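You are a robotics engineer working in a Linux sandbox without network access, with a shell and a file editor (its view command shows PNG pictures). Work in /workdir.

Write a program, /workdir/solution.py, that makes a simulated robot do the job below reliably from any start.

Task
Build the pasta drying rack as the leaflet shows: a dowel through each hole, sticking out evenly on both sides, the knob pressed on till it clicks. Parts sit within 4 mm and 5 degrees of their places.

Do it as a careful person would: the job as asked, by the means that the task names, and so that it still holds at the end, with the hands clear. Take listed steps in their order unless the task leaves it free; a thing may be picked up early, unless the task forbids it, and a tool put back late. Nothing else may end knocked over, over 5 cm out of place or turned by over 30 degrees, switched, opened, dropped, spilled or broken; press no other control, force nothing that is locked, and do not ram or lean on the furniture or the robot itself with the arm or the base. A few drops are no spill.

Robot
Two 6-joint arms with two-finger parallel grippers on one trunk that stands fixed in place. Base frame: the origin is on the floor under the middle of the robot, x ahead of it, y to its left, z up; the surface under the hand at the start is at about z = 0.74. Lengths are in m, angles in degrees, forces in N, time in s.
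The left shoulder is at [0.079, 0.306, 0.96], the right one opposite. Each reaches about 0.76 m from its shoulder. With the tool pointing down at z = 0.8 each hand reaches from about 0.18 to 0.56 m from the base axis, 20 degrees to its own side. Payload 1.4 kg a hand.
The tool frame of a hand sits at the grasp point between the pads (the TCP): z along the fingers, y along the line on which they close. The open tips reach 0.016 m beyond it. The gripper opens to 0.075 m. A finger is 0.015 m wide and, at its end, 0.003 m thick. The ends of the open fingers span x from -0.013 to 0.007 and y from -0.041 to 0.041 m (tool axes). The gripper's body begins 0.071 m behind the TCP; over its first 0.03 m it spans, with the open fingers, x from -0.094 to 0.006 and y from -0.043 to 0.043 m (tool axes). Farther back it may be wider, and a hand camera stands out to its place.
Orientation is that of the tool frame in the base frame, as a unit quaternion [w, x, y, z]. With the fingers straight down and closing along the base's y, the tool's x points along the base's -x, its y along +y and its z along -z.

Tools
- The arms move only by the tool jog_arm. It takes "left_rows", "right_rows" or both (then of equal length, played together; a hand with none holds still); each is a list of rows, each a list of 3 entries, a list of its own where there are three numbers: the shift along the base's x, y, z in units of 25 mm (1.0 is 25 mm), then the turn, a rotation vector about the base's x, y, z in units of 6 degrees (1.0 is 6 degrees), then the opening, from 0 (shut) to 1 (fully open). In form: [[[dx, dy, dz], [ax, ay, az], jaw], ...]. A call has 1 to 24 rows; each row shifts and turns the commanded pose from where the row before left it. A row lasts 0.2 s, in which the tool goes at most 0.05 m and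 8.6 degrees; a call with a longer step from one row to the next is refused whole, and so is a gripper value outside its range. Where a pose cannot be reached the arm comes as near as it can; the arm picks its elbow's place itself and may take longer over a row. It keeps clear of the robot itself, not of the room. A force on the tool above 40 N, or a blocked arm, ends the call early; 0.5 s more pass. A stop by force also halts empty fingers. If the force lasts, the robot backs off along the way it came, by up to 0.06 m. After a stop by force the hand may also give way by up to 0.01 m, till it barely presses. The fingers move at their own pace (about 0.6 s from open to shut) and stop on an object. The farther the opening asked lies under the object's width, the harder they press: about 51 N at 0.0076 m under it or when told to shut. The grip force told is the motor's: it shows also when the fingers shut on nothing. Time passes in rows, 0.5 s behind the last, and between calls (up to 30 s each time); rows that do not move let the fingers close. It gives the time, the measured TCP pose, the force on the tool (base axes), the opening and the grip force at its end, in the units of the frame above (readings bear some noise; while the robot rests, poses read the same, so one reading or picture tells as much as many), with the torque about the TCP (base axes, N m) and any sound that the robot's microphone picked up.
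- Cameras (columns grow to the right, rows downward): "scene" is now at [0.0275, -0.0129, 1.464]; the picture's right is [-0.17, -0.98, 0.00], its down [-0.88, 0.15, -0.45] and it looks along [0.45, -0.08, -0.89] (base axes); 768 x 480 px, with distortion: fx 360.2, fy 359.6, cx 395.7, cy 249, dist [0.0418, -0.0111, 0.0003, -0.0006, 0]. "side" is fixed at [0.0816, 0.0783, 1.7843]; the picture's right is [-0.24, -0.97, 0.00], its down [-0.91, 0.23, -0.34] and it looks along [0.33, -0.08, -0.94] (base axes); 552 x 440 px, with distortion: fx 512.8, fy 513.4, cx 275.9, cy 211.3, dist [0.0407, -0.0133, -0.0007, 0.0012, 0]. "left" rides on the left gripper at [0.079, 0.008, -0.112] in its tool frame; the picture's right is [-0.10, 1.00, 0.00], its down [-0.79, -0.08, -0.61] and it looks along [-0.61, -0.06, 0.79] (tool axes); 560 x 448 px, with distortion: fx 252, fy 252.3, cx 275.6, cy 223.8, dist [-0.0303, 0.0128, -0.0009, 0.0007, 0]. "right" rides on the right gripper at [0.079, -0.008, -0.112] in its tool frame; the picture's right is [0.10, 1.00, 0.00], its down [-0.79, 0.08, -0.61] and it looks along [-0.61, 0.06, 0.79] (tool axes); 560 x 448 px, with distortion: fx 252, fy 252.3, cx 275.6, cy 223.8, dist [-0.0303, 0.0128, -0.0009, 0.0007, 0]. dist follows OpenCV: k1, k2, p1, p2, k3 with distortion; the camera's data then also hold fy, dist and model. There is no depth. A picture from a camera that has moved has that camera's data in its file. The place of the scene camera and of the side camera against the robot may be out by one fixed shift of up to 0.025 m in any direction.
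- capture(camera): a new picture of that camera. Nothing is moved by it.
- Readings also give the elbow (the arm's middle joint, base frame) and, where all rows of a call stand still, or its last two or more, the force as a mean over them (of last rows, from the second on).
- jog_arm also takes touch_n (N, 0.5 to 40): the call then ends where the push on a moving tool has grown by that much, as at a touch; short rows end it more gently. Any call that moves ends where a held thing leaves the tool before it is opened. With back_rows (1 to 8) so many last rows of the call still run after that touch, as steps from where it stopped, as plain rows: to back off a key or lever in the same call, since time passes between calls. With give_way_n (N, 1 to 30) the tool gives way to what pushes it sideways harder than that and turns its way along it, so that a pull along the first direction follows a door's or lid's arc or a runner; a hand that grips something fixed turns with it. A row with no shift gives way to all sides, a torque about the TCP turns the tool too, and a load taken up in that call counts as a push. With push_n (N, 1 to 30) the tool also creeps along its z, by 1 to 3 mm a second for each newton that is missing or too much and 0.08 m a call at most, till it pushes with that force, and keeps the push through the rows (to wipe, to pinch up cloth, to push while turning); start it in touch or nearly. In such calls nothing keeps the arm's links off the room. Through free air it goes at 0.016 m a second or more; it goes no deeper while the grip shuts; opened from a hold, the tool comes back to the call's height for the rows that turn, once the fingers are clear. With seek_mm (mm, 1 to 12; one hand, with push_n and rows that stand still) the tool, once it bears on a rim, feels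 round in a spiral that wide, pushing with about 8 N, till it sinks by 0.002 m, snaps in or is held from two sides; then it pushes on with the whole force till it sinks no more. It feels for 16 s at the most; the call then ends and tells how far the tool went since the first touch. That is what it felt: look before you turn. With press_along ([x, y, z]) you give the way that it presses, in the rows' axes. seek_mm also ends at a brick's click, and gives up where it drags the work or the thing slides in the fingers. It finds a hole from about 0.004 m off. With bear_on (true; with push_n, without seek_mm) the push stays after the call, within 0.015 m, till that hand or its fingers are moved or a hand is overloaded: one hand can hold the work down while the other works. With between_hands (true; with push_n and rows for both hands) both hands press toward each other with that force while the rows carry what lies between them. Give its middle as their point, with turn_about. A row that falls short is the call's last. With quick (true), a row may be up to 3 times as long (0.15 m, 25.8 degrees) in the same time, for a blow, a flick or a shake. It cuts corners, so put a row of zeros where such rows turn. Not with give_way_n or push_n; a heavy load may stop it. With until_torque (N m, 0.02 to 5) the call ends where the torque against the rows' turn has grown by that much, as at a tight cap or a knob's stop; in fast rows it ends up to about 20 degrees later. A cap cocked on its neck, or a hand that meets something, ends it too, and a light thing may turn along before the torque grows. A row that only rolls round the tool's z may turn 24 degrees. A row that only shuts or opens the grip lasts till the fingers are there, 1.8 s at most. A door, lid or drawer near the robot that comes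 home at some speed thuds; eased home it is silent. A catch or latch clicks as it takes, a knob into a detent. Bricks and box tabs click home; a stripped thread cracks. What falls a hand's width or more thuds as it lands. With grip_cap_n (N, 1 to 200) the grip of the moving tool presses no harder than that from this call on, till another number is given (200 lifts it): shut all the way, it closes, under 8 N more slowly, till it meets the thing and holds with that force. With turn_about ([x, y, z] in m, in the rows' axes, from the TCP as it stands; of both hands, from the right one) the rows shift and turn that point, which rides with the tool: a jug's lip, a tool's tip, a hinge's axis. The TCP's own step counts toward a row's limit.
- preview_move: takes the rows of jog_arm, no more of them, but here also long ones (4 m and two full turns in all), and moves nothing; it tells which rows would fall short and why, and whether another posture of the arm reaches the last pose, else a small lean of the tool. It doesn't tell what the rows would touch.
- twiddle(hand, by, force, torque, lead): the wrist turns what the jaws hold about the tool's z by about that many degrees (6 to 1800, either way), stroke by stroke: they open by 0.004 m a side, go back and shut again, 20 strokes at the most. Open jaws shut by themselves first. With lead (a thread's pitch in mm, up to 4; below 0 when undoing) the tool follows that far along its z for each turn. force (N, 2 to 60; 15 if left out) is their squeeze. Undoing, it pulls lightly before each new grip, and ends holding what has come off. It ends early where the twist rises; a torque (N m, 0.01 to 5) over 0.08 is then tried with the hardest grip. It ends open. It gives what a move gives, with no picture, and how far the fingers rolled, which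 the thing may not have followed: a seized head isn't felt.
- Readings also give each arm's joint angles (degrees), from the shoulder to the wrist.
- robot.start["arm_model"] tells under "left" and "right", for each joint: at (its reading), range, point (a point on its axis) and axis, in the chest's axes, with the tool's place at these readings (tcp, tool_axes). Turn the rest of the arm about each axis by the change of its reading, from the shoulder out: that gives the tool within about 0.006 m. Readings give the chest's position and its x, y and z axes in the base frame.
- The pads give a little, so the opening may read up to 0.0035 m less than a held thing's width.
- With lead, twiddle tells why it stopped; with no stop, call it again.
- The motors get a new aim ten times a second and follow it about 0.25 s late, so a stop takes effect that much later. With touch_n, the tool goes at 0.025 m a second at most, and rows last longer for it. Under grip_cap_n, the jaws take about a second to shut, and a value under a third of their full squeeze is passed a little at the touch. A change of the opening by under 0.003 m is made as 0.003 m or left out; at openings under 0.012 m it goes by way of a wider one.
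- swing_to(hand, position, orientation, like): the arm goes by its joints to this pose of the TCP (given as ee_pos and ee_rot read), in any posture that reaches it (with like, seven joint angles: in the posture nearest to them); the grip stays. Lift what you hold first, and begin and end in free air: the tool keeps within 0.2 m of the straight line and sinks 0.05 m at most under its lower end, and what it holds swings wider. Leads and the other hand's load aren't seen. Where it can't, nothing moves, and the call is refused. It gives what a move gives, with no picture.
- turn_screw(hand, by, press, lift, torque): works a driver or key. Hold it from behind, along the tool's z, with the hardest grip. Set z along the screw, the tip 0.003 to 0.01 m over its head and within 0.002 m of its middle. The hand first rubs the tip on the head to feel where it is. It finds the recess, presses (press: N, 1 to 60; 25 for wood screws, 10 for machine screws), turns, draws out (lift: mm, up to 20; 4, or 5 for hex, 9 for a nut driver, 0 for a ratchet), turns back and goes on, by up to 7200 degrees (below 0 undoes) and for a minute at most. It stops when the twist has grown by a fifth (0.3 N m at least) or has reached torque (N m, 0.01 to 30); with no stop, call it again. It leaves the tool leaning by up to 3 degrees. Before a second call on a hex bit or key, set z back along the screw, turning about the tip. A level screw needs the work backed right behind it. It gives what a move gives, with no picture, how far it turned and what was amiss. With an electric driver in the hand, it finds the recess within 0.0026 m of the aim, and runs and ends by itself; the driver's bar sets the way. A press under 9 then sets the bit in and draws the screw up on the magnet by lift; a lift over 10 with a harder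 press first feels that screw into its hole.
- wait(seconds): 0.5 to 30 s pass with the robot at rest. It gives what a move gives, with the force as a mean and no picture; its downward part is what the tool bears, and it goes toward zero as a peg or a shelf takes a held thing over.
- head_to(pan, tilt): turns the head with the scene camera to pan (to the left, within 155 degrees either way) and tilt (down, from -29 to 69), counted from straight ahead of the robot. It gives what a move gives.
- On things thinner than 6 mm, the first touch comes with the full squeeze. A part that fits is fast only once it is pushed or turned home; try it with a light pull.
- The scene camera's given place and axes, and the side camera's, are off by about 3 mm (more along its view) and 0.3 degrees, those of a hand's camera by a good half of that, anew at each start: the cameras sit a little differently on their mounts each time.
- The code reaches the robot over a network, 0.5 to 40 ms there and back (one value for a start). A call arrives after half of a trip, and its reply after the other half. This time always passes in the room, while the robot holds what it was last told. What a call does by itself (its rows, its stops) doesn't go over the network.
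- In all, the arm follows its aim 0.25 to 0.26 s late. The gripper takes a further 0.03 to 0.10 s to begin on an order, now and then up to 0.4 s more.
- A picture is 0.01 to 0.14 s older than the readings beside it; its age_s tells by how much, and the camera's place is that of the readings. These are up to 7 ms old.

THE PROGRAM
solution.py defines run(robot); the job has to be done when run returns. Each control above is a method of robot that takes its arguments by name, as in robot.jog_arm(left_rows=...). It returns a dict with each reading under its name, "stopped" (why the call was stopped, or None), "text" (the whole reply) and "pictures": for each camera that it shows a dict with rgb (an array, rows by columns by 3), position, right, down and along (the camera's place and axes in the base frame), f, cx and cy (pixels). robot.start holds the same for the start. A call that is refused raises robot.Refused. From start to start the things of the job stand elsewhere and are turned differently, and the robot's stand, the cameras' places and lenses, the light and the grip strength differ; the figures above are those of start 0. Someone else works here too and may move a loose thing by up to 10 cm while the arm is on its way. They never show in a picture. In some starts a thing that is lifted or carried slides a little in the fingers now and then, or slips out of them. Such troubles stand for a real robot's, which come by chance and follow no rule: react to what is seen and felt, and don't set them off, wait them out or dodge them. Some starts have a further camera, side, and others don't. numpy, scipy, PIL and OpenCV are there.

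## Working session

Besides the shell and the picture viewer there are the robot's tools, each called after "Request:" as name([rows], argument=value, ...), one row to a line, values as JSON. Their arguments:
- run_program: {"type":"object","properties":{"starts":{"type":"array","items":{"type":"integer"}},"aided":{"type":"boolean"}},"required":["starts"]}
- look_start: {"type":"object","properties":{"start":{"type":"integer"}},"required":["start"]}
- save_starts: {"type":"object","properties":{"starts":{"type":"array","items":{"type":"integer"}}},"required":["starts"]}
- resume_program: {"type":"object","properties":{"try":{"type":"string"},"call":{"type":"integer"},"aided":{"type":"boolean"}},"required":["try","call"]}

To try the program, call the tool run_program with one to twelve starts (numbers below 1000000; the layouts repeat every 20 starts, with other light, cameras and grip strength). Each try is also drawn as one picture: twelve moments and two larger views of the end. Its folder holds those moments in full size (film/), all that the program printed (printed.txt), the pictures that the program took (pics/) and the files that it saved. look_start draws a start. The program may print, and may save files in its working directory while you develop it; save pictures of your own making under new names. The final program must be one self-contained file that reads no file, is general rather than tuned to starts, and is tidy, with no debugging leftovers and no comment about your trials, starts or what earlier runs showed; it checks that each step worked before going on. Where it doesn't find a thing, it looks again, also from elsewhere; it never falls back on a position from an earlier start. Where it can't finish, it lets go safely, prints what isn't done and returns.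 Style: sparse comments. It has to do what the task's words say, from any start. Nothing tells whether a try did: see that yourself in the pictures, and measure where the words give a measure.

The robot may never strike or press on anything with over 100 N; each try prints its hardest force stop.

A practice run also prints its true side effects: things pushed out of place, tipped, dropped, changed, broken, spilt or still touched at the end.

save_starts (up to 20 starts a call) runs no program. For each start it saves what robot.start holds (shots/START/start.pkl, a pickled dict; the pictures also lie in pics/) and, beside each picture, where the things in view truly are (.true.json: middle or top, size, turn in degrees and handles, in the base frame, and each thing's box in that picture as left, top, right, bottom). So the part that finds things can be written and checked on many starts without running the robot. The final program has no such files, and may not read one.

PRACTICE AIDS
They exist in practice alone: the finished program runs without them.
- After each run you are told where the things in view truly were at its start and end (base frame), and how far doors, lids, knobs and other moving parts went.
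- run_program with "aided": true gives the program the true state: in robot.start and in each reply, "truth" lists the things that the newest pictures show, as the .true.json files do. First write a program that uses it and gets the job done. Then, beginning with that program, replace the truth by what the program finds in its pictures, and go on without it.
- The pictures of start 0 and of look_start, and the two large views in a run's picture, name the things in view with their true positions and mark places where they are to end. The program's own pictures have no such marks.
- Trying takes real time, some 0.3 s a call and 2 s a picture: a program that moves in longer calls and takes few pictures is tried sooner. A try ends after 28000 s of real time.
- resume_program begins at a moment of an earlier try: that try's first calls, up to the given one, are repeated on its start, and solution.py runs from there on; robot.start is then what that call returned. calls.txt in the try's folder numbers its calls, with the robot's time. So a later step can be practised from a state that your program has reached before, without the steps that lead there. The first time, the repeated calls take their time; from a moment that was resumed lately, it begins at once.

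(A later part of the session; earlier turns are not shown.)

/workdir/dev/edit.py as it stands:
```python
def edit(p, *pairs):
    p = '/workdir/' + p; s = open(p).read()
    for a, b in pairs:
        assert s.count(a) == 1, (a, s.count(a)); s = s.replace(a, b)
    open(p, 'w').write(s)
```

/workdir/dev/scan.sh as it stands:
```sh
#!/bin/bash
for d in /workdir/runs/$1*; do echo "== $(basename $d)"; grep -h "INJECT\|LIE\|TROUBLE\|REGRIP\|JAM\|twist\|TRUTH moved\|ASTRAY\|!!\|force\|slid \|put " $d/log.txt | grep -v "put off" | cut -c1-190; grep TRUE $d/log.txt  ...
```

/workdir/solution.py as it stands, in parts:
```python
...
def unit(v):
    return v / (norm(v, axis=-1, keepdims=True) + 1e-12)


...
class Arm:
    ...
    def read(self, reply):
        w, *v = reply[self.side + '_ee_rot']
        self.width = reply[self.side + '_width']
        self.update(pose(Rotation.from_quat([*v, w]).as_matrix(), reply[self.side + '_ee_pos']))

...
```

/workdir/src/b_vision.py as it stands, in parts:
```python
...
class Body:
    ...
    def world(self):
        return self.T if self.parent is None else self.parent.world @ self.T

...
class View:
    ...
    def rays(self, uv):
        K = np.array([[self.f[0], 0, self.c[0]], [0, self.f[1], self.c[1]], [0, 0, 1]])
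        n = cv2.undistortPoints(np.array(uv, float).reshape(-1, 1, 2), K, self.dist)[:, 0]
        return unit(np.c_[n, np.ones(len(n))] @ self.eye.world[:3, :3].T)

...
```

Request:
run_program(starts=[133,134,141], aided=true)

```text
start 133: the program ran to its end; ended at 315 s after 208 calls; force stops 0; side effects: none; picture: runs/070_start133/film.png
truly, at the start (base frame, m): rack foot middle [0.456, -0.011, 0.755], turned -90.0 degrees; rack post middle [0.38, 0.123, 0.754], turned -94.0 degrees; long dowel middle [0.392, 0.325, 0.757], turned 0.0 degrees; long dowel middle [0.392, 0.285, 0.757], turned 0.0 degrees; long dowel middle [0.452, -0.205, 0.757], turned 6.0 degrees; long dowel middle [0.457, -0.244, 0.757], turned 6.0 degrees; long dowel middle [0.393, 0.245, 0.757], turned 0.0 degrees; long dowel middle [0.393, 0.206, 0.757], turned 0.0 degrees; long dowel middle [0.461, -0.284, 0.757], turned 6.0 degrees; long dowel middle [0.465, -0.323, 0.757], turned 6.0 degrees; red knob middle [0.355, -0.06, 0.756], turned 93.0 degrees; dowel rest middle [0.392, 0.266, 0.748], turned -90.0 degrees; dowel rest middle [0.459, -0.264, 0.748], turned -84.0 degrees
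truly, at the end (base frame, m): rack foot middle [0.411, -0.031, 0.755], turned -136.0 degrees; rack post middle [0.411, -0.031, 0.889], turned -136.0 degrees; long dowel middle [0.392, 0.325, 0.757], turned 0.0 degrees; long dowel middle [0.392, 0.285, 0.757], turned 0.0 degrees; long dowel middle [0.452, -0.205, 0.757], turned 6.0 degrees; long dowel middle [0.457, -0.244, 0.757], turned 6.0 degrees; long dowel middle [0.393, 0.245, 0.757], turned 0.0 degrees; long dowel middle [0.393, 0.206, 0.757], turned 0.0 degrees; long dowel middle [0.461, -0.284, 0.757], turned 6.0 degrees; long dowel middle [0.465, -0.323, 0.757], turned 6.0 degrees; red knob middle [0.272, -0.039, 0.756], turned -117.0 degrees; dowel rest middle [0.459, -0.264, 0.748], turned -84.0 degrees; leaflet middle [0.681, 0.053, 0.873], turned -91.0 degrees; dowel rest middle [0.392, 0.266, 0.748], turned -90.0 degrees; long peppermint stick middle [0.515, 0.396, 0.758], turned -90.0 degrees
Trying again because the foot is not where it was.
Trying again because the foot is not where it was.
Trying again because the post slipped out of the left hand.

start 134: the program ran to its end; ended at 358 s after 247 calls; force stops 0; side effects: none; picture: runs/070_start134/film.png
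truly, at the start (base frame, m): rack foot middle [0.375, -0.06, 0.755], turned 166.0 degrees; rack post middle [0.293, 0.068, 0.754], turned -90.0 degrees; long dowel middle [0.34, 0.275, 0.757], turned 0.0 degrees; long dowel middle [0.34, 0.235, 0.757], turned 0.0 degrees; long dowel middle [0.334, -0.263, 0.757], turned -9.0 degrees; long dowel middle [0.328, -0.302, 0.757], turned -9.0 degrees; long dowel middle [0.34, 0.195, 0.757], turned 0.0 degrees; long dowel middle [0.34, 0.156, 0.757], turned 0.0 degrees; long dowel middle [0.322, -0.342, 0.757], turned -9.0 degrees; long dowel middle [0.316, -0.38, 0.757], turned -9.0 degrees; red knob middle [0.233, 0.0, 0.756], turned -2.0 degrees; dowel rest middle [0.325, -0.321, 0.748], turned -99.0 degrees; dowel rest middle [0.34, 0.216, 0.748], turned -90.0 degrees; long peppermint stick middle [0.415, 0.346, 0.758], turned -90.0 degrees; leaflet middle [0.594, -0.06, 0.873], turned -90.0 degrees; gingerbread roof middle [0.415, 0.431, 0.755], turned -90.0 degrees
truly, at the end (base frame, m): rack foot middle [0.334, -0.034, 0.755], turned 135.0 degrees; rack post middle [0.334, -0.034, 0.889], turned -45.0 degrees; long dowel middle [0.34, 0.275, 0.757], turned 0.0 degrees; long dowel middle [0.34, 0.235, 0.757], turned 0.0 degrees; long dowel middle [0.334, -0.263, 0.757], turned -9.0 degrees; long dowel middle [0.328, -0.302, 0.757], turned -9.0 degrees; long dowel middle [0.34, 0.195, 0.757], turned 0.0 degrees; long dowel middle [0.34, 0.156, 0.757], turned 0.0 degrees; long dowel middle [0.322, -0.342, 0.757], turned -9.0 degrees; long dowel middle [0.316, -0.38, 0.757], turned -9.0 degrees; red knob middle [0.251, 0.087, 0.756], turned -2.0 degrees; dowel rest middle [0.34, 0.216, 0.748], turned -90.0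 degrees; leaflet middle [0.6, -0.061, 0.873], turned -88.0 degrees; dowel rest middle [0.325, -0.321, 0.748], turned -99.0 degrees; long peppermint stick middle [0.415, 0.346, 0.758], turned -90.0 degrees; gingerbread roof middle [0.415, 0.431, 0.755], turned -90.0 degrees
Trying again because the post slipped out of the left hand.
Trying again because the post cannot be brought to its place.
Trying again because the foot is not where it was.

start 141: the program ran to its end; ended at 340 s after 224 calls; force stops 0; side effects: none; picture: runs/070_start141/film.png
truly, at the start (base frame, m): rack foot middle [0.404, -0.09, 0.755], turned -105.0 degrees; rack post middle [0.339, 0.059, 0.754], turned -86.0 degrees; long dowel middle [0.333, 0.248, 0.757], turned 0.0 degrees; long dowel middle [0.333, 0.208, 0.757], turned 0.0 degrees; long dowel middle [0.353, -0.245, 0.757], turned -1.0 degrees; long dowel middle [0.352, -0.285, 0.757], turned -1.0 degrees; long dowel middle [0.333, 0.168, 0.757], turned 0.0 degrees; long dowel middle [0.333, 0.129, 0.757], turned 0.0 degrees; long dowel middle [0.351, -0.325, 0.757], turned -1.0 degrees; long dowel middle [0.351, -0.364, 0.757], turned -1.0 degrees; red knob middle [0.249, -0.128, 0.756], turned -98.0 degrees; dowel rest middle [0.352, -0.304, 0.748], turned -91.0 degrees; dowel rest middle [0.333, 0.188, 0.748], turned -90.0 degrees; leaflet middle [0.634, -0.038, 0.873], turned -92.0 degrees; long peppermint stick middle [0.465, 0.346, 0.758], turned -90.0 degrees
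truly, at the end (base frame, m): rack foot middle [0.346, -0.112, 0.755], turned 136.0 degrees; rack post middle [0.346, -0.112, 0.889], turned 137.0 degrees; long dowel middle [0.333, 0.248, 0.757], turned 0.0 degrees; long dowel middle [0.333, 0.208, 0.757], turned 0.0 degrees; long dowel middle [0.353, -0.245, 0.757], turned -1.0 degrees; long dowel middle [0.352, -0.285, 0.757], turned -1.0 degrees; long dowel middle [0.333, 0.168, 0.757], turned 0.0 degrees; long dowel middle [0.333, 0.129, 0.757], turned 0.0 degrees; long dowel middle [0.351, -0.325, 0.757], turned -1.0 degrees; long dowel middle [0.351, -0.364, 0.757], turned -1.0 degrees; red knob middle [0.225, -0.148, 0.756], turned -100.0 degrees; dowel rest middle [0.352, -0.304, 0.748], turned -91.0 degrees; dowel rest middle [0.333, 0.188, 0.748], turned -90.0 degrees; leaflet middle [0.634, -0.038, 0.873], turned -92.0 degrees
Trying again because the foot is not where it was.
Trying again because the post slipped out of the left hand.
```

```bash
cd /workdir; dev/scan.sh 070 | grep -v slid
```

```text
== 070_start133
 103.5    TRUTH moved rack foot [456. -11. 755.] -90.0 -> [454. -87. 755.] -90.0 @ pic 10
 103.5   see x4 10r 11s f 36/135 | moved [0. 0. 0. 0. 0. 0.] ASTRAY f
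 103.5 TROUBLE the foot is not where it was @ ['place_foot:1722', 'move:1679', 'fetch:1565', 'pick:1513', 'grasp:1488', 'mind_foot:1468', 'confirm:1462']
 136.0  put k [ 343.41 -154.88  756.  ]
 137.9 INJECT foot belief knob [-37.67 -29.91   0.  ]
 137.9   see x4 19l 20s f 46/117 | moved [0. 0. 0. 0. 0. 0.] ASTRAY f
 137.9 TROUBLE the foot is not where it was @ ['place_foot:1722', 'move:1680', 'put_down:1522', 'mind_foot:1468', 'confirm:1462']
 148.6  put k [352.78 -54.26 755.63]
 187.7  put k [268.41 -34.88 756.  ]
 201.8    TRUTH moved red knob [355. -60. 756.] 93.0 -> [272. -39. 756.] -117.0 @ pic 38
 212.6  put f [408.41 -22.88 740.  ]
 223.6    TRUTH moved rack foot [454. -87. 755.] -90.0 -> [410. -30. 755.] -136.0 @ pic 45
 242.8 INJECT foot belief enter [ 83.73 -24.54   0.  ]
 244.2 INJECT slip p [227.45 133.75 817.7 ]
 246.9 TROUBLE the post slipped out of the left hand @ ['set_post:1743', 'enter:1656', 'go:1031', 'play:922', 'feel:1166']
 253.0    TRUTH moved rack post [380. 123. 754.] -94.0 -> [374. 117. 754.] -94.0 @ pic 52
 253.0   see x4 52s f 21/128 k 56/56 d0 92/121 d1 93/121 d2 114/122 d3 111/122 d4 104/122 d5 116/122 d6 104/121 d7 84/122 | moved [ 0.1  0.   0.   0.  -0.   0. ] ASTRAY f
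== 070_start134
 121.2  put f [300.   -84.52 740.  ]
 132.2    TRUTH moved rack foot [375. -60. 755.] 166.0 -> [301. -83. 755.] -134.0 @ pic 16
 152.2 INJECT foot belief enter [-11.44 -43.45   0.  ]
 155.6 INJECT slip p [ 333.84 -155.2   823.11]
 158.3 TROUBLE the post slipped out of the left hand @ ['set_post:1743', 'enter:1656', 'go:1031', 'play:922', 'feel:1166']
 168.2   see x4 23s f 8/96 k 56/56 d0 108/120 d1 111/120 d2 96/121 d3 108/121 d4 106/120 d5 101/120 d6 87/121 d7 88/117 | moved [ 0. -0.  0.  0. -0. -0.] ASTRAY f
 193.3  put f [380.   -56.52 740.  ]
 195.9    TRUTH moved rack post [293.  68. 754.] -90.0 -> [ 349. -183.  755.] -98.0 @ pic 28
 195.9    TRUTH moved leaflet [594. -60. 873.] -90.0 -> [600. -61. 873.] -88.0 @ pic 28
 202.1    TRUTH moved rack foot [301. -83. 755.] -134.0 -> [382. -54. 755.] -134.0 @ pic 30
 202.1 TROUBLE the post cannot be brought to its place @ ['set_post:1741', 'fetch:1566']
 209.3   see x4 31s f 111/115 p 12/110 k 56/56 d0 106/120 d1 110/120 d2 89/121 d3 108/121 d4 108/120 d5 102/121 d6 88/121 d7 86/116 | moved [ 0.4  0.3  0.1 -0.  -0.  -0.2] ASTRAY p
 236.9  put k [250.    86.48 756.  ]
 238.9 INJECT foot belief knob [ 44.83 -11.73   0.  ]
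 238.9   see x4 38l 39s f 53/159 | moved [0. 0. 0. 0. 0. 0.] ASTRAY f
 238.9 TROUBLE the foot is not where it was @ ['set_post:1740', 'place_foot:1722', 'move:1680', 'put_down:1522', 'mind_foot:1468', 'confirm:1462']
 241.6  put k [232.01  -0.86 756.07]
 254.8    TRUTH moved red knob [233.   0. 756.] -2.0 -> [237.  -1. 756.] -2.0 @ pic 45
 271.6  put k [250.    86.48 756.  ]
 280.6    TRUTH moved red knob [237.  -1. 756.] -2.0 -> [251.  87. 756.] -2.0 @ pic 56
 300.6  put f [330.   -36.52 740.  ]
 311.0    TRUTH moved rack foot [382. -54. 755.] -134.0 -> [334. -34. 755.] 135.0 @ pic 63
== 070_start141
 122.9  put k [ 484.69 -217.53  756.  ]
 129.9 INJECT foot belief knob [54.   25.77  0.  ]
 129.9   see x4 16r 17s f 22/120 | moved [0. 0. 0. 0. 0. 0.] ASTRAY f
 129.9 TROUBLE the foot is not where it was @ ['place_foot:1722', 'move:1680', 'put_down:1522', 'mind_foot:1468', 'confirm:1462']
 132.4  put k [ 256.33 -137.12  756.3 ]
 176.8  put k [ 229.69 -157.53  756.  ]
 185.0    TRUTH moved red knob [ 249. -128.  756.] -98.0 -> [ 225. -148.  756.] -100.0 @ pic 34
 205.8  put f [ 349.69 -102.53  740.  ]
 215.8    TRUTH moved rack foot [404. -90. 755.] -105.0 -> [343. -92. 755.] -134.0 @ pic 41
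 233.6 INJECT foot belief enter [-54.67  51.82   0.  ]
 236.0 INJECT slip p [291.39 -22.01 828.16]
 237.4    !! ['heard: thud']
 238.7 TROUBLE the post slipped out of the left hand @ ['set_post:1743', 'enter:1656', 'go:1031', 'play:922', 'feel:1166']
 247.1    TRUTH moved rack post [339.  59. 754.] -86.0 -> [399.  21. 754.] 147.0 @ pic 48
 247.1   see x4 48s f 33/94 k 56/56 d0 92/120 d1 107/120 d2 104/121 d3 100/120 d4 98/120 d5 101/120 d6 94/121 d7 105/120 | moved [-0.1 -0.1 -0.   0.   0.  -0. ] ASTRAY f
 275.5    TRUTH moved rack post [399.  21. 754.] 147.0 -> [400.  23. 754.] -179.0 @ pic 51
 275.5  put f [ 349.69 -122.53  740.  ]
 287.4    TRUTH moved rack foot [343. -92. 755.] -134.0 -> [ 345. -111.  755.] 136.0 @ pic 55
```

```bash
cd /workdir && cat dev/mk.sh && ls && wc -l src/*.py && ls runs | tail -15 && diff -rq src dev/src_061
```

```text
#!/bin/bash
# mk.sh            -> final;  mk.sh 'G.stop=5; ...' -> with dev hook
cd /workdir; cat src/[a-f]_*.py > solution.py
if [ $# -gt 0 ]; then cat dev/hook.py >> solution.py; for l in "$@"; do if [ -f "dev/$l.py" ]; then cat dev/$l.py >> solution.py; else echo "$l" >> solution.py; fi; done; fi
python -m py_compile solution.py
__pycache__
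dev
pics
runs
shots
solution.py
src
start0
v
  131 src/a_kin.py
  515 src/b_vision.py
   96 src/c_find.py
  339 src/d_arm.py
  243 src/e_rig.py
  661 src/f_job.py
 1985 total
066_start110
066_start111
066_start113
066_start114
066_start117
066_start118
067_start105
068_start105
069_start117
069_start121
069_start124
069_start129
070_start133
070_start134
070_start141
Files src/b_vision.py and dev/src_061/b_vision.py differ
Files src/d_arm.py and dev/src_061/d_arm.py differ
Files src/f_job.py and dev/src_061/f_job.py differ
```

```bash
cd /workdir && dev/mk.sh && wc solution.py && python - <<'E'
import ast,re
src=open('solution.py').read()
t=ast.parse(src)
names={}
for n in ast.walk(t):
    if isinstance(n,(ast.FunctionDef,ast.ClassDef)): names[n.name]=n.lineno
for n in t.body:
    if isinstance(n,ast.Assign):
        for x in n.targets:
            for y in ast.walk(x):
                if isinstance(y,ast.Name): names[y.id]=n.lineno
    if isinstance(n,(ast.Import,ast.ImportFrom)):
        for a in n.names: names[(a.asname or a.name)]=n.lineno
for k,l in names.items():
    c=len(re.findall(r'\b'+re.escape(k)+r'\b',src))
    if c<2: print('unused',k,l)
# attributes only stored
st=set();ld=set()
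for n in ast.walk(t):
    if isinstance(n,ast.Attribute):
        (st if isinstance(n.ctx,ast.Store) else ld).add(n.attr)
print('stored only',st-ld)
for f in ast.walk(t):
    if isinstance(f,ast.FunctionDef):
        s=set();l=set()
        for n in ast.walk(f):
            if isinstance(n,ast.Name): (s if isinstance(n.ctx,ast.Store) else l).add(n.id)
        a={x.arg for x in f.args.args}
        u=(s|a)-l-{'_','self'}
        if u: print(f.name,u)
E
grep -n "open(\|import \|truth\|G\.\b" solution.py | head -40
```

```text
 1985 11747 96221 solution.py
unused rays 357
stored only set()
2:from collections import namedtuple
3:from contextlib import contextmanager, suppress
5:import cv2
6:import numpy as np
7:from scipy.spatial.transform import Rotation
1098:    POST: Handling('post', np.concatenate([spin(Z, roll) @ pose(LYING.T) @ POST_GRASPS for roll in (0, 90, 180, 270)]),
```

```bash
cd /workdir && cat src/f_job.py
```

```text
# ---------------------------------------------------------------- the job

HOVER, STANDOFF, EVEN = 0.05, 0.02, 0.0022
DIP = 1.6  # degrees; the loose post leans away from a push and would lock on a level dowel
DOWEL_ROLLS = np.outer([-1, 1], range(45, 91, 15)).ravel()
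DOWEL_SIGHTS = [(-0.003, 0), (-0.06, 0), (-0.003, -0.03)]
SEATED = shift((FOOT_HEIGHT - TENON) * Z) @ spin(Z, [90, -90])
CAPPED = shift((POST_TOP + KNOB_RADIUS) * Z) @ spin(Z, np.arange(0, 360, 15))
FOOT_RIM = np.array([[*p[:2], z, 0] for p in FOOT.rims[0] if p[2] < 0.001 for z in (0.001, 0.017)])
Plan = namedtuple('Plan', 'comfort arm body turn grasp seat')


def threaded(k):
    """The poses of a dowel in hole k, in the post's frame."""
    along = deg(np.arctan2(*hole_axis(k)[1::-1]))
    return np.concatenate([shift(HOLES[k] * Z) @ spin(Z, along + end) @ spin(Y, DIP) @ spin(X, DOWEL_ROLLS)
                           for end in (0, 180)])


def off_table(T):
    """The hand's pose, raised as far as needed to keep its fingertips off the table."""
    lowest = apply(T, [[-0.011, 0, 0.016], [0.005, 0, 0.016]])[..., 2].min(-1)
    return shift(np.multiply.outer(np.maximum(TABLE + 0.001 - lowest, 0), Z)) @ T


class Job(Rig):
    def __init__(self, robot):
        super().__init__(robot)
        self.homes, self.spot, self.first, self.clicked = {}, None, self.arms[0], False

    # Planning

    def pick_comfort(self, arm, body):
        """By turn of the body and grasp."""
        how = HANDLING[body.shape]
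        T = body.world @ how.turns[:, None] @ how.grasps
        raised = off_table(T)
        ease = arm.comfort(shift(np.outer([0, HOVER / 2, HOVER], Z)) @ raised[:, :, None], arm.obstacles([body]), how.opening)
        return ease - 500 * (raised - T)[..., 2, 3]

    def plan(self, bodies, host, seats, arms=None):
        """The most comfortable way to bring one of the bodies to one of the seats, which are in the host's frame."""
        how, best = HANDLING[bodies[0].shape], (-np.inf, Plan(-99, *[None] * 5))
        strokes = shift(-np.outer(np.linspace(0, how.depth + STANDOFF, 5), how.way))
        path = (host.world @ seats if host else seats)[:, None] @ strokes
        others = [b for b in self.things if b not in bodies and b not in (host, self.foot) and b.parent is not self.post]
        room = 1000 * Obstacles(others + self.fixtures[1:]).distance(carried(path[:, -1], bodies[0].shape.beads)) + 10
        held = [arm for arm in self.arms if arm.load in bodies]
        for arm in held or arms or self.arms:
            if held:
                bodies, grasps, ease = [arm.load], inv(arm.load.T)[None], np.full((1, 1, 1), 30.0)
            else:
                grasps, ease = how.grasps, np.array([self.pick_comfort(arm, b) for b in bodies])
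            obstacles = arm.obstacles(bodies if len(bodies) == 1 else ())
            remote = np.array([[norm(b.place - self.foot.place)] for b in bodies])
            for g in np.flatnonzero(ease.max((0, 1)) > 0):
                T = path @ grasps[g]
                fit = np.minimum(room, arm.comfort(np.concatenate([T, T[:, :1] @ shift(-0.04 * Z)], 1), obstacles, how.opening))
                comfort = np.minimum(fit.max(), 2 * ease[..., g])
                score = 2 * np.minimum(comfort, 15) + 0.4 * (fit.max() + ease[..., g]) - 150 * remote - 99 * (comfort < 0)
                b, t = np.unravel_index(score.argmax(), score.shape)
                if score.max() > best[0]:
                    best = score.max(), Plan(comfort[b, t], arm, bodies[b], how.turns[t], grasps[g], seats[fit.argmax()])
        return best[1]

    def spare_dowels(self):
        return [d for d in self.dowels if d in self.things and d.parent is not self.post]

    def footing(self, body, T):
        """The room round a body if it lay there; the knob can be moved aside."""
        loose = [b for b in self.things if b.parent is None and b not in (body, self.knob)]
        beads = FOOT_RIM if body is self.foot else body.shape.beads
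        return Obstacles(loose + self.fixtures[1:] + self.rests).distance(carried(T, beads))

    def rehearse(self, spot, first, least):
        """The least comfort of building with the foot on that spot and the hands taking turns, this one first."""
        with self.belief.supposing():
            self.knob.T = shift(-Z)
            worst = 30 if spot is self.foot.T else self.plan([self.foot], None, spot @ spin(Z, [0, 180])).comfort
            self.foot.T = spot
            for k in range(-1, len(HOLES)):
                if worst > least:
                    plan = (self.plan([self.post], self.foot, SEATED) if k < 0 else
                            self.plan(self.spare_dowels(), self.post, threaded(k), [first.other if k % 2 else first]))
                    worst = min(worst, plan.comfort)
                    if plan.body:
                        plan.body.parent, plan.body.T = self.post if k >= 0 else self.foot, plan.seat
        return worst

    def knob_comfort(self, spot, place):
        """How well the knob could be fetched from this place with the finished rack a little nearer than that spot."""
        with self.belief.supposing():
            self.foot.T, self.knob.T = shift(0.012 * unit((place - spot)[:3, 3] * [1, 1, 0])) @ spot, place
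            self.post.parent, self.post.T = self.foot, SEATED[0]
            for k, dowel in enumerate(self.dowels):
                dowel.parent, dowel.T = self.post, threaded(k)[0]
            room = 1000 * Obstacles([Body(spot, None, FOOT)]).distance(carried(place, KNOB.beads))
            return min(room, self.plan([self.knob], self.post, CAPPED).comfort) if room > 6 else -99

    def choose_spot(self):
        """Where the foot should stand, with room for the dowels' tails, and the hand for the first dowel."""
        (near, right), (far, left) = self.area
        spots = [self.foot.T]
        for yaw in (45, 135):
            for x in np.arange(max(near + 0.085, 0.27), far, 0.01):
                row = pose(turn(Z, yaw), [[x, y, TABLE] for y in np.arange(right, left, 0.004)])
                room = self.footing(self.foot, row)
                if room.max() > 0.009:
                    spots.append(row[np.argmax(np.minimum(room, 0.03) - 0.1 * abs(row[:, 1, 3] - (left + right) / 2))])
        best = -np.inf, self.foot.T, self.arms[0]
        for spot in spots:
            bonus = 4 * (spot is self.foot.T) + 4 * (self.knob_comfort(spot, self.knob.T) > 5) - 20 * abs(spot[0, 3] - 0.4)
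            for first in self.arms:
                least, most = best[0] - bonus, 18 if spot is self.foot.T else min(18, 9 + 400 * self.footing(self.foot, spot))
                comfort = min(self.rehearse(spot, first, least), most) if least < most else least
                if comfort > least:
                    best = comfort + bonus, spot, first
        return best[1:]

    # Moving parts

    def require(self, bodies):
        for body in bodies:
            if body not in self.things:
                raise Trouble(f'the {HANDLING[body.shape].name} cannot be found')

    def confirm(self, arms, bodies, sliding=()):
        self.require(bodies)
        astray = self.observe([self.picture(arm) for arm in arms], bodies, sliding)
        hard_to_see = [d for d in self.dowels if d.parent is self.post] + [a.load for a in self.arms if a.load is self.knob]
        astray = [b for b in astray if b in sliding or b not in hard_to_see]
        for body in astray:
            if body.parent is None:
                self.lose(body)
        if astray:
            raise Trouble(f'the {HANDLING[astray[0].shape].name} is not where it was')

    def mind_foot(self, arm, body):
        """Before going down to or with another part, see that nobody has moved the loose foot."""
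        place = self.foot.place
        if body is not self.foot and self.foot in self.things and not self.rack:
            self.confirm([arm, None], [self.foot])
            if norm(self.foot.place - place) > 0.015:
                raise Trouble('the foot was moved')

    def inspect(self, arm, body, at):
        """Look at a body from two sides."""
        Q, eyes = arm.viewpoints(at, 0.18, 0.28)
        sides, last = unit(eyes - at), unit(arm.eye.place - at)
        for _ in range(2):
            last = sides[arm.visit(Q, np.minimum(norm(sides - last, axis=1), 1) + 0.5 * sides[:, 2] - travel(Q, arm.q))]
            self.confirm([arm], [body])

    def grasp(self, arm, body, where, away):
        """Close the hand on a body, coming in against this direction; where() gives the hand's pose."""
        how, bodies = HANDLING[body.shape], [body] if body.parent is None else [self.foot] + self.rack
        arm.other.park()
        if self.belief.doubt(body, None, where()[:3, 3]) > 0.004:
            self.inspect(arm, body, body.place)
        arm.jaw = how.opening
        arm.go(shift(HOVER * away) @ where())
        self.mind_foot(arm, body)
        if body.parent is None:
            self.unsettle(body, 1.5)
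        self.confirm([arm], bodies)
        arm.settle(shift(0.6 * HOVER * away) @ where(), 0.002)
        self.confirm([arm], bodies)
        try:
            arm.settle(where())
            arm.grip(0)
            if not -0.005 < arm.width - how.width < 0.003:
                raise Trouble(f'the {arm.side} hand missed the {how.name}')
        except Trouble:
            arm.grip(how.opening)
            arm.shift(HOVER * away)
            if body.parent is None:
                self.lose(body)
            raise
        self.homes.setdefault(body, body.T)
        self.untouched.discard(body)
        self.belief.attach(body, arm.hand)
        self.slacken(body, 1, 0.7)

    def pick(self, plan):
        plan.body.T = plan.body.T @ plan.turn
        self.homes.pop(plan.body, None)
        self.grasp(plan.arm, plan.body, lambda: off_table(plan.body.world @ plan.grasp), Z)
        plan.arm.shift(0.02 * Z, 0.01, 0)
        plan.arm.back_off()
        self.unsettle(plan.body)
        self.observe([self.picture(plan.arm), self.picture()], [plan.body])

    def put_down(self, arm, place):
        body, how = arm.load, HANDLING[arm.load.shape]
        arm.go(shift(HOVER * Z) @ place @ inv(body.T))
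        self.mind_foot(arm, body)
        self.unsettle(body)
        self.observe([self.picture(arm), self.picture()], [body])
        arm.settle(shift(0.015 * Z) @ place @ inv(body.T), 0.002)
        arm.line(shift(-0.002 * Z) @ place @ inv(body.T), 0.005)
        body.parent, body.T = None, place
        self.belief.forget(body, spread([3, 3, 0.5], [0.1, 0.1, 2]))
        arm.grip(how.opening)
        arm.shift(HOVER * Z)
        self.confirm([arm], [body])

    def set_aside(self, arm):
        """Put what the hand holds back where it lay, or else on a free place near there."""
        body, home = arm.load, self.homes[arm.load]
        low = shift((TABLE + DOWEL_RADIUS - home[2, 3]) * Z * (body.shape is DOWEL)) @ home
        places = nudge(low, self.rng.normal(size=(2000, 6)) * [0.1, 0.1, 0, 0, 0, 0.6])
        places = np.concatenate([home[None], places[self.footing(body, places) > 0.012]])
        T, obstacles, width = places[:, None] @ inv(body.T), arm.obstacles(), HANDLING[body.shape].opening
        ease = np.minimum(arm.comfort(T, obstacles, width), arm.comfort(shift(HOVER * Z) @ T, obstacles, width, True))
        if ease.max() < 0:
            raise Trouble(f'there is no place to put the {HANDLING[body.shape].name} down')
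        self.put_down(arm, places[np.argmax(np.minimum(ease, 10) - 20 * norm(gap(places, home)[:, :3], axis=1))])

    def empty_hands(self, but=()):
        for arm in self.arms:
            if arm.load and arm.load not in but:
                self.set_aside(arm)

    def fetch(self, bodies, host, seats, rather=None):
        """Get one of the bodies into a hand so that it can reach a seat."""
        if not bodies:
            raise Trouble('no dowel can be found')
        self.require(bodies)
        self.empty_hands(bodies)
        for _ in range(4):
            plan, held = self.plan(bodies, host, seats, rather and [rather]), [arm for arm in self.arms if arm.load in bodies]
            if plan.comfort < 3:
                plan = self.plan(bodies, host, seats)
            if held and plan.comfort > 0:
                return plan
            if held:
                self.set_aside(held[0])
            elif plan.comfort > 0:
                self.pick(plan)
        raise Trouble(f'the {HANDLING[bodies[0].shape].name} cannot be brought to its place')

    def release(self, arm, host):
        body = arm.load
        self.belief.attach(body, host)
        arm.grip(HANDLING[body.shape].opening)
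        arm.shift(-0.04 * arm.T[:3, 2], 0.012)
        self.jostle()

    def watch(self, arm, points, way, poses):
        """Bring the other hand's camera to two places, at right angles round the way in and clear of these poses."""
        eye = arm.other
        Q, places = eye.viewpoints(points, 0.15, 0.32, arm.beads(arm.joints(poses), HANDLING[arm.load.shape].opening))
        sides = unit(places - points[0])
        across = unit(np.cross(sides, way))
        worth = -3 * norm(places - points[0], axis=1) - 2 * (sides @ way + 0.2) ** 2
        for body in self.things:
            if body is not arm.load:
                at, ends = apply(inv(body.world), points[0]), apply(inv(body.world), places)
                worth -= 3 * body.shape.hides(at, ends, 0.004 * (body.shape is DOWEL))
                if body.shape is arm.load.shape:
                    worth -= 0.5 * body.shape.hides(at, 2 * at - ends, 0.007)
        angle = norm(np.cross(across[:, None], across), axis=2)
        k = eye.visit(Q, worth + (worth + 1.5 * angle).max(1, initial=-9) + 0.2 * sides[:, 2] - 0.1 * travel(Q, eye.q))
        yield
        eye.visit(Q, worth + 1.5 * angle[k] - 0.1 * travel(Q, eye.q))
        yield

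    def enter(self, plan, host, sights):
        """Line the held body up with its seat and start it in; sights are points to keep in view, from the mouth."""
        arm, body, how = plan.arm, plan.body, HANDLING[plan.body.shape]
        cameras = [arm.other, arm] if body.shape is KNOB else [arm.other]
        bodies = [body, host] + [self.foot] * (host is self.post)

        def goal(short):
            return host.world @ plan.seat @ shift(-np.multiply.outer(how.depth + short, how.way))

        def miss(short):
            return apply(goal(short), how.tip) - apply(body.world, how.tip)

        def mouth_as_seen():
            return apply(inv(arm.other.eye.world) @ goal(0), how.tip)

        def approach():
            """Bring the tip to the mouth; False if it touched the host on the way."""
            start = mouth_as_seen()
            for _ in range(7):
                arm.shift(miss(0.0025), 0.004)
                self.confirm(cameras, bodies)
                if norm(mouth_as_seen() - start) > 0.0025:
                    return False
                if norm(np.cross(miss(0.0025), way)) < 0.0008 and norm(miss(0.0025)) < 0.002:
< truncated lines 294-332 >
...   arm.go(goal(STANDOFF) @ inv(body.T))
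        self.mind_foot(arm, body)
        for _ in range(3):
            way, start, entered = goal(0)[:3, :3] @ how.way, arm.T, False
            try:
                entered = line_up() and approach() and stir_in()
            finally:
                if arm.load and not entered:
                    retreat = arm.twist if body.shape is DOWEL else arm.shift
                    retreat(min(gap(start, arm.T)[:3] @ way, -0.005) * way)
            if entered:
                return
        raise Trouble(f'the {how.name} would not go in')

    # The steps

    def get_ready(self):
        for arm in self.arms:
            arm.park()
        self.call('head_to', pan=-5, tilt=58)
        self.call('wait', seconds=0.5)

    def move(self, body, place):
        plan = self.fetch([body], None, place @ HANDLING[body.shape].turns)
        self.put_down(plan.arm, plan.seat)

    def knob_place(self, spot):
        """A free place near the knob, if possible one from which it can be fetched when the rack stands on that spot."""
        (near, right), (far, left) = self.area
        places = shift([[x, y, TABLE + KNOB_RADIUS] for x in np.arange(max(near + 0.01, 0.19), far, 0.015)
                        for y in np.arange(right, left, 0.015)])
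        room = np.minimum(self.footing(self.knob, places), Obstacles([Body(spot, None, FOOT)]).distance(carried(places, KNOB.beads)))
        places, best = places[room > 0.018], (0, None)
        for place in places[np.argsort(norm(places[:, :3, 3] - self.knob.place, axis=1))]:
            later = min(max(self.knob_comfort(spot, place), 1), 12)
            if later > best[0]:
                now = self.plan([self.knob], None, place @ HANDLING[KNOB].turns).comfort
                best = (min(later, now), place) if min(later, now) > best[0] else best
            if best[0] == 12:
                break
        return best[1]

    def draw_post_near(self):
        """From far out the post can't be taken at an angle that lets the wrist stand it upright."""
        self.empty_hands()
        for _ in range(3):
            self.require([self.post])
            grasp = self.post.world @ HANDLING[POST].grasps.reshape(4, 4, -1, 4, 4)[:, 1, 2]
            grasp = grasp[grasp[:, 2, 2].argmin()]
            places = self.post.T @ shift(-np.outer([0.06, 0.045, 0.03], Z))
            places = places[self.footing(self.post, places) > 0]
            if len(places) == 0 or max(arm.chain.margin(arm.joints(grasp)) for arm in self.arms) >= 0:
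                return
            self.move(self.post, places[0])

    def place_foot(self):
        self.empty_hands()
        self.require(self.parts)
        spot, self.first = self.choose_spot()
        self.spot = spot[:3, 3]
        if spot is self.foot.T:
            return
        if Obstacles([Body(spot, None, FOOT)]).distance(carried(self.knob.T, KNOB.beads)) < 0.012:
            place = self.knob_place(spot)
            if place is None:
                raise Trouble('there is no room for the knob')
            self.move(self.knob, place)
        self.move(self.foot, spot)
        if norm(self.foot.place - self.spot) > 0.01 or abs(self.foot.T[:3, 0] @ spot[:3, 1]) > 0.1:
            raise Trouble('the foot came to stand off its spot')

    def clear_knob(self):
        """Move the knob if the finished rack would bar the way to it."""
        now = self.knob_comfort(self.foot.T, self.knob.T) if self.knob.parent is None else 30
        if now < 3:
            self.empty_hands()
            place = self.knob_place(self.foot.T)
            if place is not None and self.knob_comfort(self.foot.T, place) > max(now + 3, 0):
                self.move(self.knob, place)

    def set_post(self):
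        if self.post.parent is self.foot:
            return
        if norm(self.foot.place - self.spot) > 0.02 or self.plan([self.post], self.foot, SEATED).comfort <= 0:
            self.place_foot()
        plan = self.fetch([self.post], self.foot, SEATED)
        arm, bodies = plan.arm, [self.post, self.foot]
        self.enter(plan, self.foot, [(-0.003, 0), (0, 0.07)])
        try:
            for _ in range(4):
                arm.shift(-0.008 * Z, 0.003)
                self.jostle()
                self.slacken(self.post, 0.5, 0.3)
                self.confirm([arm.other], bodies)
                if gap(self.post.world, self.foot.world @ plan.seat)[2] < 0.0015:
                    break
            else:
                raise Trouble('the post sticks in the foot')
        except Trouble:
            if arm.load:
                arm.shift(0.06 * Z, 0.008)
            raise
        arm.shift(gap(arm.told, arm.aim)[2] * Z)
        self.release(arm, self.foot)
        self.post.T = plan.seat
        self.belief.forget(self.post, spread([0.5, 0.5, 0.3], 1))
        self.confirm([arm.other], bodies)

    def offset(self, k):
        """The move that would leave the dowel in hole k sticking out evenly."""
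        axis = self.post.world[:3, :3] @ hole_axis(k)
        return axis * ((apply(self.post.world, HOLES[k] * Z) - self.holes[k].place) @ axis)

    def steer(self, arm, k, way, short, dip):
        """The hand's move that brings the dowel this near the middle of the upright post, on a dipping line."""
        T, centre = arm.load.world, apply(self.foot.world, self.post.T[:3, 3] + HOLES[k] * Z)
        way = unit(way - rad(dip) * Z)
        R = rot(np.cross(T[:3, 0], way) * np.sign(T[:3, 0] @ way)) @ T[:3, :3]
        lean = (apply(self.post.world, HOLES[k] * Z) - centre) @ way
        lean *= 1 if dip else -0.5  # drawing the post back upright also takes up the arm's play
        return arm.error(pose(R, centre + way * (lean - short)) @ inv(arm.load.T))

    def slide(self, arm, k):
        """Move the held dowel to the middle, watching whether it runs through the post or takes the rack along."""
        dowel, spot, last, lag, tight = self.holes[k], self.foot.place, 0 * X, 0, False
        bodies = [dowel, self.post, self.foot]

        def allow(step):
            self.jostle()
            self.belief.loosen(self.foot, spread([200 * step, 0, 0], 0, np.c_[way, np.cross(Z, way), Z]))
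            self.slacken(dowel, 0.3, 0.15)
            self.belief.pin(dowel, self.post, apply(self.post.world, HOLES[k] * Z), 0.0005)

        for _ in range(25):
            before = self.offset(k)
            way, step = unit(before * [1, 1, 0]), min(norm(before), 0.011 if tight else 0.02)
            if norm(before) < (0.001 if before @ last > 0 else 0.0017):
                return arm.shift(self.steer(arm, k, way, 0, 0), 0.002)
            if way @ last <= 0:
                arm.shift(self.steer(arm, k, way, norm(before), DIP), 0.004, 0)
                lag = 0
            move, last = self.steer(arm, k, way, norm(before) - step, DIP)[:3], way
            if tight:
                arm.twist(move)
            else:
                arm.shift(move, 0.005)
            allow(step)
            astray = self.observe([self.picture(arm.other)], bodies)
            lag += step - (before - self.offset(k)) @ way
            if astray or lag > 0.011:
                arm.twist(0 * X)
                allow(step)
                self.confirm([arm.other], bodies)
                if norm(self.foot.place - spot) > 0.035:
                    break
                tight, last = True, 0 * X
        raise Trouble(f'dowel {k + 1} sticks in its hole')

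    def regrip(self, k):
        """Take hold of the dowel in hole k near its longer end, with the other hand's camera watching."""
        dowel, how, d = self.holes[k], HANDLING[DOWEL], self.offset(k)
        if dowel.world[:3, 0] @ d < 0:
            dowel.T = dowel.T @ spin(Z, 180)
        grasps = (spin(X, np.arange(0, 360, 15))[:, None] @ how.grasps).reshape(-1, 4, 4)
        T = shift(np.outer([0, 0.5, 1], d)) @ (dowel.world @ grasps)[:, None]
        T = np.concatenate([T, T[:, ::2] @ shift(-HOVER * Z)], 1)
        comfort = np.array([arm.comfort(T, arm.obstacles([dowel]), how.opening) for arm in self.arms])
        a, g = np.unravel_index((comfort + 3 * T[:, 0, 2, 2] ** 2).argmax(), comfort.shape)
        if comfort[a, g] < 0:
            raise Trouble(f'dowel {k + 1} cannot be reached')
        self.grasp(self.arms[a], dowel, lambda: dowel.world @ grasps[g], -T[g, 0, :3, 2])
        return self.arms[a], T[g]

    def measure(self, cameras, dowels):
        """Look where these threaded dowels lie in their holes."""
        for dowel in dowels:
            self.unsettle(dowel, 2)
        self.confirm(cameras, [self.foot] + self.rack, dowels)

    def measure_row(self, row):
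        """Look squarely at the dowels of one direction, from two places."""
        axis, middle = self.post.world[:3, :3] @ hole_axis(row), apply(self.post.world, HOLES[row::2].mean() * Z)
        points = middle + np.array([a * axis + b * Z for a, b in ((0, 0), (-0.145, 0.07), (0.145, 0.07), (-0.145, -0.07), (0.145, -0.07))])
        self.empty_hands()
        last = -Z
        for _ in range(2):
            options = []
            for arm in self.arms:
                Q, eyes = arm.viewpoints(points, 0.25, 0.36)
                sides = unit(eyes - middle)
                worth = -2 * abs(sides @ axis) - 4 * (sides[:, 2] - 0.45) ** 2 - 2 * norm(eyes - middle, axis=1)
                options.append((arm, Q, worth + 1.5 * np.minimum(norm(sides - last, axis=1), 0.4)))
            arm, Q, worth = max(options, key=lambda option: option[2].max(initial=-9))
            arm.other.park()
            arm.visit(Q, worth)
            last = unit(arm.eye.place - middle)
            self.jostle()
            self.measure([arm], [d for d in self.holes[row::2] if d])

    def centre(self, k, arm, poses=None):
        """Slide the held dowel to the middle of hole k and let go; with poses, first bring up a camera clear of them."""
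        dowel, way = self.holes[k], unit(self.offset(k))
        try:
            if poses is not None:
                mouth = apply(self.post.world, HOLES[k] * Z) - POST_HALF * way
                next(self.watch(arm, mouth + [way * a + Z * b for a, b in DOWEL_SIGHTS[::2]], way, poses))
                self.confirm([arm.other], [dowel, self.post, self.foot])
            self.slide(arm, k)
        finally:
            inside = norm((dowel.place - self.post.place) @ way) < DOWEL_HALF - 0.005
            if inside and arm.load:
                self.release(arm, self.post)
            elif inside:
                self.missing.remove(dowel)
                self.holes[k], dowel.parent, dowel.T = dowel, self.post, inv(self.post.world) @ dowel.world
                self.belief.forget(dowel, spread([12, 1, 1], 1, dowel.T[:3, :3]))
            elif arm.load:
                self.holes[k] = None
                arm.twist(-0.04 * way)
        self.measure([arm.other, None], [dowel])

    def thread(self, k, within):
        if self.holes[k] is None:
            self.clear_knob()
            plan = self.fetch(self.spare_dowels(), self.post, threaded(k), self.first.other if k % 2 else self.first)
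            self.enter(plan, self.post, DOWEL_SIGHTS)
            self.holes[k] = plan.body
            self.centre(k, plan.arm)
        for _ in range(3):
            if norm(self.offset(k)) > within:
                self.measure_row(k % 2)
            if norm(self.offset(k)) <= within:
                return
            self.centre(k, *self.regrip(k))
            within = max(within, EVEN)
        raise Trouble(f'dowel {k + 1} is not in the middle')

    def uneven(self):
        return [k for k, dowel in enumerate(self.holes) if dowel is None or norm(self.offset(k)) > EVEN]

    def even_out(self):
        """Measure all dowels and set right those that have shifted."""
        for _ in range(4):
            self.measure_row(0)
            self.measure_row(1)
            if not self.uneven():
                return
            for k in self.uneven():
                self.thread(k, 0.8 * EVEN)
        raise Trouble('the dowels keep shifting')

    def press_knob(self):
        if self.clicked:
            return
        plan = self.fetch([self.knob], self.post, CAPPED)
        arm, self.sounds = plan.arm, []
        self.enter(plan, self.post, [(0.007, 0), (0.05, 0)])
        steady = arm.told
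        try:
            for _ in range(14):
                if any(word in ''.join(self.sounds) for word in ('snap', 'click')):
                    self.clicked = True
                    break
                arm.bear(-3 * Z, steady)
        finally:
            arm.shift(gap(arm.told, arm.aim), 0.008)
            if arm.load and not self.clicked:
                arm.shift(0.03 * Z, 0.006)
        if not self.clicked:
            raise Trouble('the knob did not click')
        self.release(arm, self.post)

    def attempt(self, step, *arguments):
        for tries_left in range(4, -1, -1):
            try:
                return step(*arguments)
            except Trouble as trouble:
                if not tries_left:
                    raise
                print(f'Trying again because {trouble}.')
            self.recover()

    def recover(self):
        for _ in range(3):
            with suppress(Trouble):
                self.call('wait', seconds=1.5)
                with suppress(Slipped):
                    self.feel()
                for arm in self.arms:
                    try:
                        arm.park()
                    except Trouble:
                        arm.back_off()
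                self.survey()
            if self.foot in self.things and self.post in self.things:
                break
        self.require([self.foot, self.post])

    def build(self):
        self.attempt(self.get_ready)
        self.attempt(self.survey)
        self.attempt(self.calibrate)
        self.attempt(self.furnish)
        self.attempt(self.draw_post_near)
        self.attempt(self.place_foot)
        self.attempt(self.set_post)
        for k in range(len(HOLES)):
            self.attempt(self.thread, k, 0.005)
        self.attempt(self.even_out)
        self.attempt(self.press_knob)
        self.attempt(self.even_out)
        self.attempt(self.get_ready)

    def give_up(self, trouble):
        for step in (self.empty_hands, self.empty_hands, self.get_ready):
            with suppress(Trouble):
                step()
        undone = ['the post is not in the foot'] * (self.post.parent is not self.foot)
        undone += [f'dowel {k + 1} is uneven' if self.holes[k] else f'hole {k + 1} has no dowel' for k in self.uneven()]
        undone += ['the knob is not on'] * (self.knob.parent is not self.post)
        undone += [f'the {arm.side} hand found no safe place to let go' for arm in self.arms if arm.load]
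        print(f'Stopped because {trouble}. Not done: {"; ".join(undone) or "the last check"}.')


def run(robot):
    job = Job(robot)
    try:
        job.build()
    except (Trouble, np.linalg.LinAlgError) as trouble:
        job.give_up(trouble)
```

```bash
cd /workdir && sed -n 345,372p solution.py; grep -n "rays" src/*.py dev/*.py | head
```

```text
        self.log, self.kinds = log, np.dstack([wood, pale, red, dark, light]).astype(np.float32)

    def project(self, P):
        C = apply(inv(self.eye.world), P)
        z = np.maximum(C[..., 2], 1e-3)
        x, y = C[..., 0] / z, C[..., 1] / z
        k1, k2, p1, p2, k3 = self.dist
        r2 = np.minimum(x * x + y * y, 2.5)
        s = 1 + r2 * (k1 + r2 * (k2 + r2 * k3))
        return np.stack([x * s + 2 * p1 * x * y + p2 * (r2 + 2 * x * x),
                         y * s + p1 * (r2 + 2 * y * y) + 2 * p2 * x * y], -1) * self.f + self.c

    def rays(self, uv):
        K = np.array([[self.f[0], 0, self.c[0]], [0, self.f[1], self.c[1]], [0, 0, 1]])
        n = cv2.undistortPoints(np.array(uv, float).reshape(-1, 1, 2), K, self.dist)[:, 0]
        return unit(np.c_[n, np.ones(len(n))] @ self.eye.world[:3, :3].T)

    def sees(self, P, margin=-0.004):
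        return sight(self.eye.place, P, self.beads) > margin

    def blocked(self, P, other, behind=False):
        """Whether the other body hides the points, or, if asked, stands behind them in the picture."""
        eye, back = self.eye.place, inv(other.world)
        margin = 0.0008 + 1.2 * norm(other.place - eye) / self.f[0]
        return other.shape.hides(apply(back, eye), apply(back, P + 3 * behind * (P - eye)), margin)

    def within(self, uv, border=0):
        return ((uv >= border) & (uv <= self.size - 1 - border)).all(-1)
src/b_vision.py:226:    def rays(self, uv):
dev/an12.py:11:    V.append((v,v.rays(pts)))
dev/an12.py:13:def rz(v,rays,c):
dev/an12.py:15:    t=(zs[None]-e[2])/rays[:,2:3]; P=e[None,None,:2]+t[...,None]*rays[:,None,:2]; return norm(P,axis=2)
dev/an12.py:19:    return np.r_[np.concatenate([(rz(v,rays,np.array([.361,-.004,.74])+x[3*i:3*i+3]*1e-3)-r).min(1)*1e3 for i,(v,rays) in enumerate(V)]),(max(x[6:])-16)*10,(x[:3]-x[3:6])*.5,x[-1]*.3]
dev/an5.py:10:    r=v.rays([a,b]); n=unit(np.cross(*r)); return v.eye.T[[0,2],3],n
dev/an5.py:11:def hit(v,uv,z): r=v.rays(uv); e=v.eye.T[:3,3]; return e+r*((z-e[2])/r[:,2:])
dev/an5.py:18:        r=v.rays([a,b]); c=v.eye.T[:3,3]; print([ (x,(c[2]+r[:,2]*(x-c[0])/r[:,0]).round(3).tolist()) for x in(.15,.16,.17)])
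dev/b_vision_035.py:227:    def rays(self, uv):
dev/lib2.py:222:    def rays(self, uv):
```

```bash
cd /workdir && python - <<'E'
exec(open('dev/edit.py').read())
edit('src/b_vision.py',('''    def rays(self, uv):
        K = np.array([[self.f[0], 0, self.c[0]], [0, self.f[1], self.c[1]], [0, 0, 1]])
        n = cv2.undistortPoints(np.array(uv, float).reshape(-1, 1, 2), K, self.dist)[:, 0]
        return unit(np.c_[n, np.ones(len(n))] @ self.eye.world[:3, :3].T)

''',''))
E
dev/mk.sh && grep -n "rays" solution.py; mkdir -p dev/src_071 && cp src/*.py dev/src_071/ && tail -12 solution.py && md5sum solution.py
```

```text
        undone += [f'dowel {k + 1} is uneven' if self.holes[k] else f'hole {k + 1} has no dowel' for k in self.uneven()]
        undone += ['the knob is not on'] * (self.knob.parent is not self.post)
        undone += [f'the {arm.side} hand found no safe place to let go' for arm in self.arms if arm.load]
        print(f'Stopped because {trouble}. Not done: {"; ".join(undone) or "the last check"}.')


def run(robot):
    job = Job(robot)
    try:
        job.build()
    except (Trouble, np.linalg.LinAlgError) as trouble:
        job.give_up(trouble)
318a98e173f2d75748aaaf4df4b71f7e  solution.py
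```

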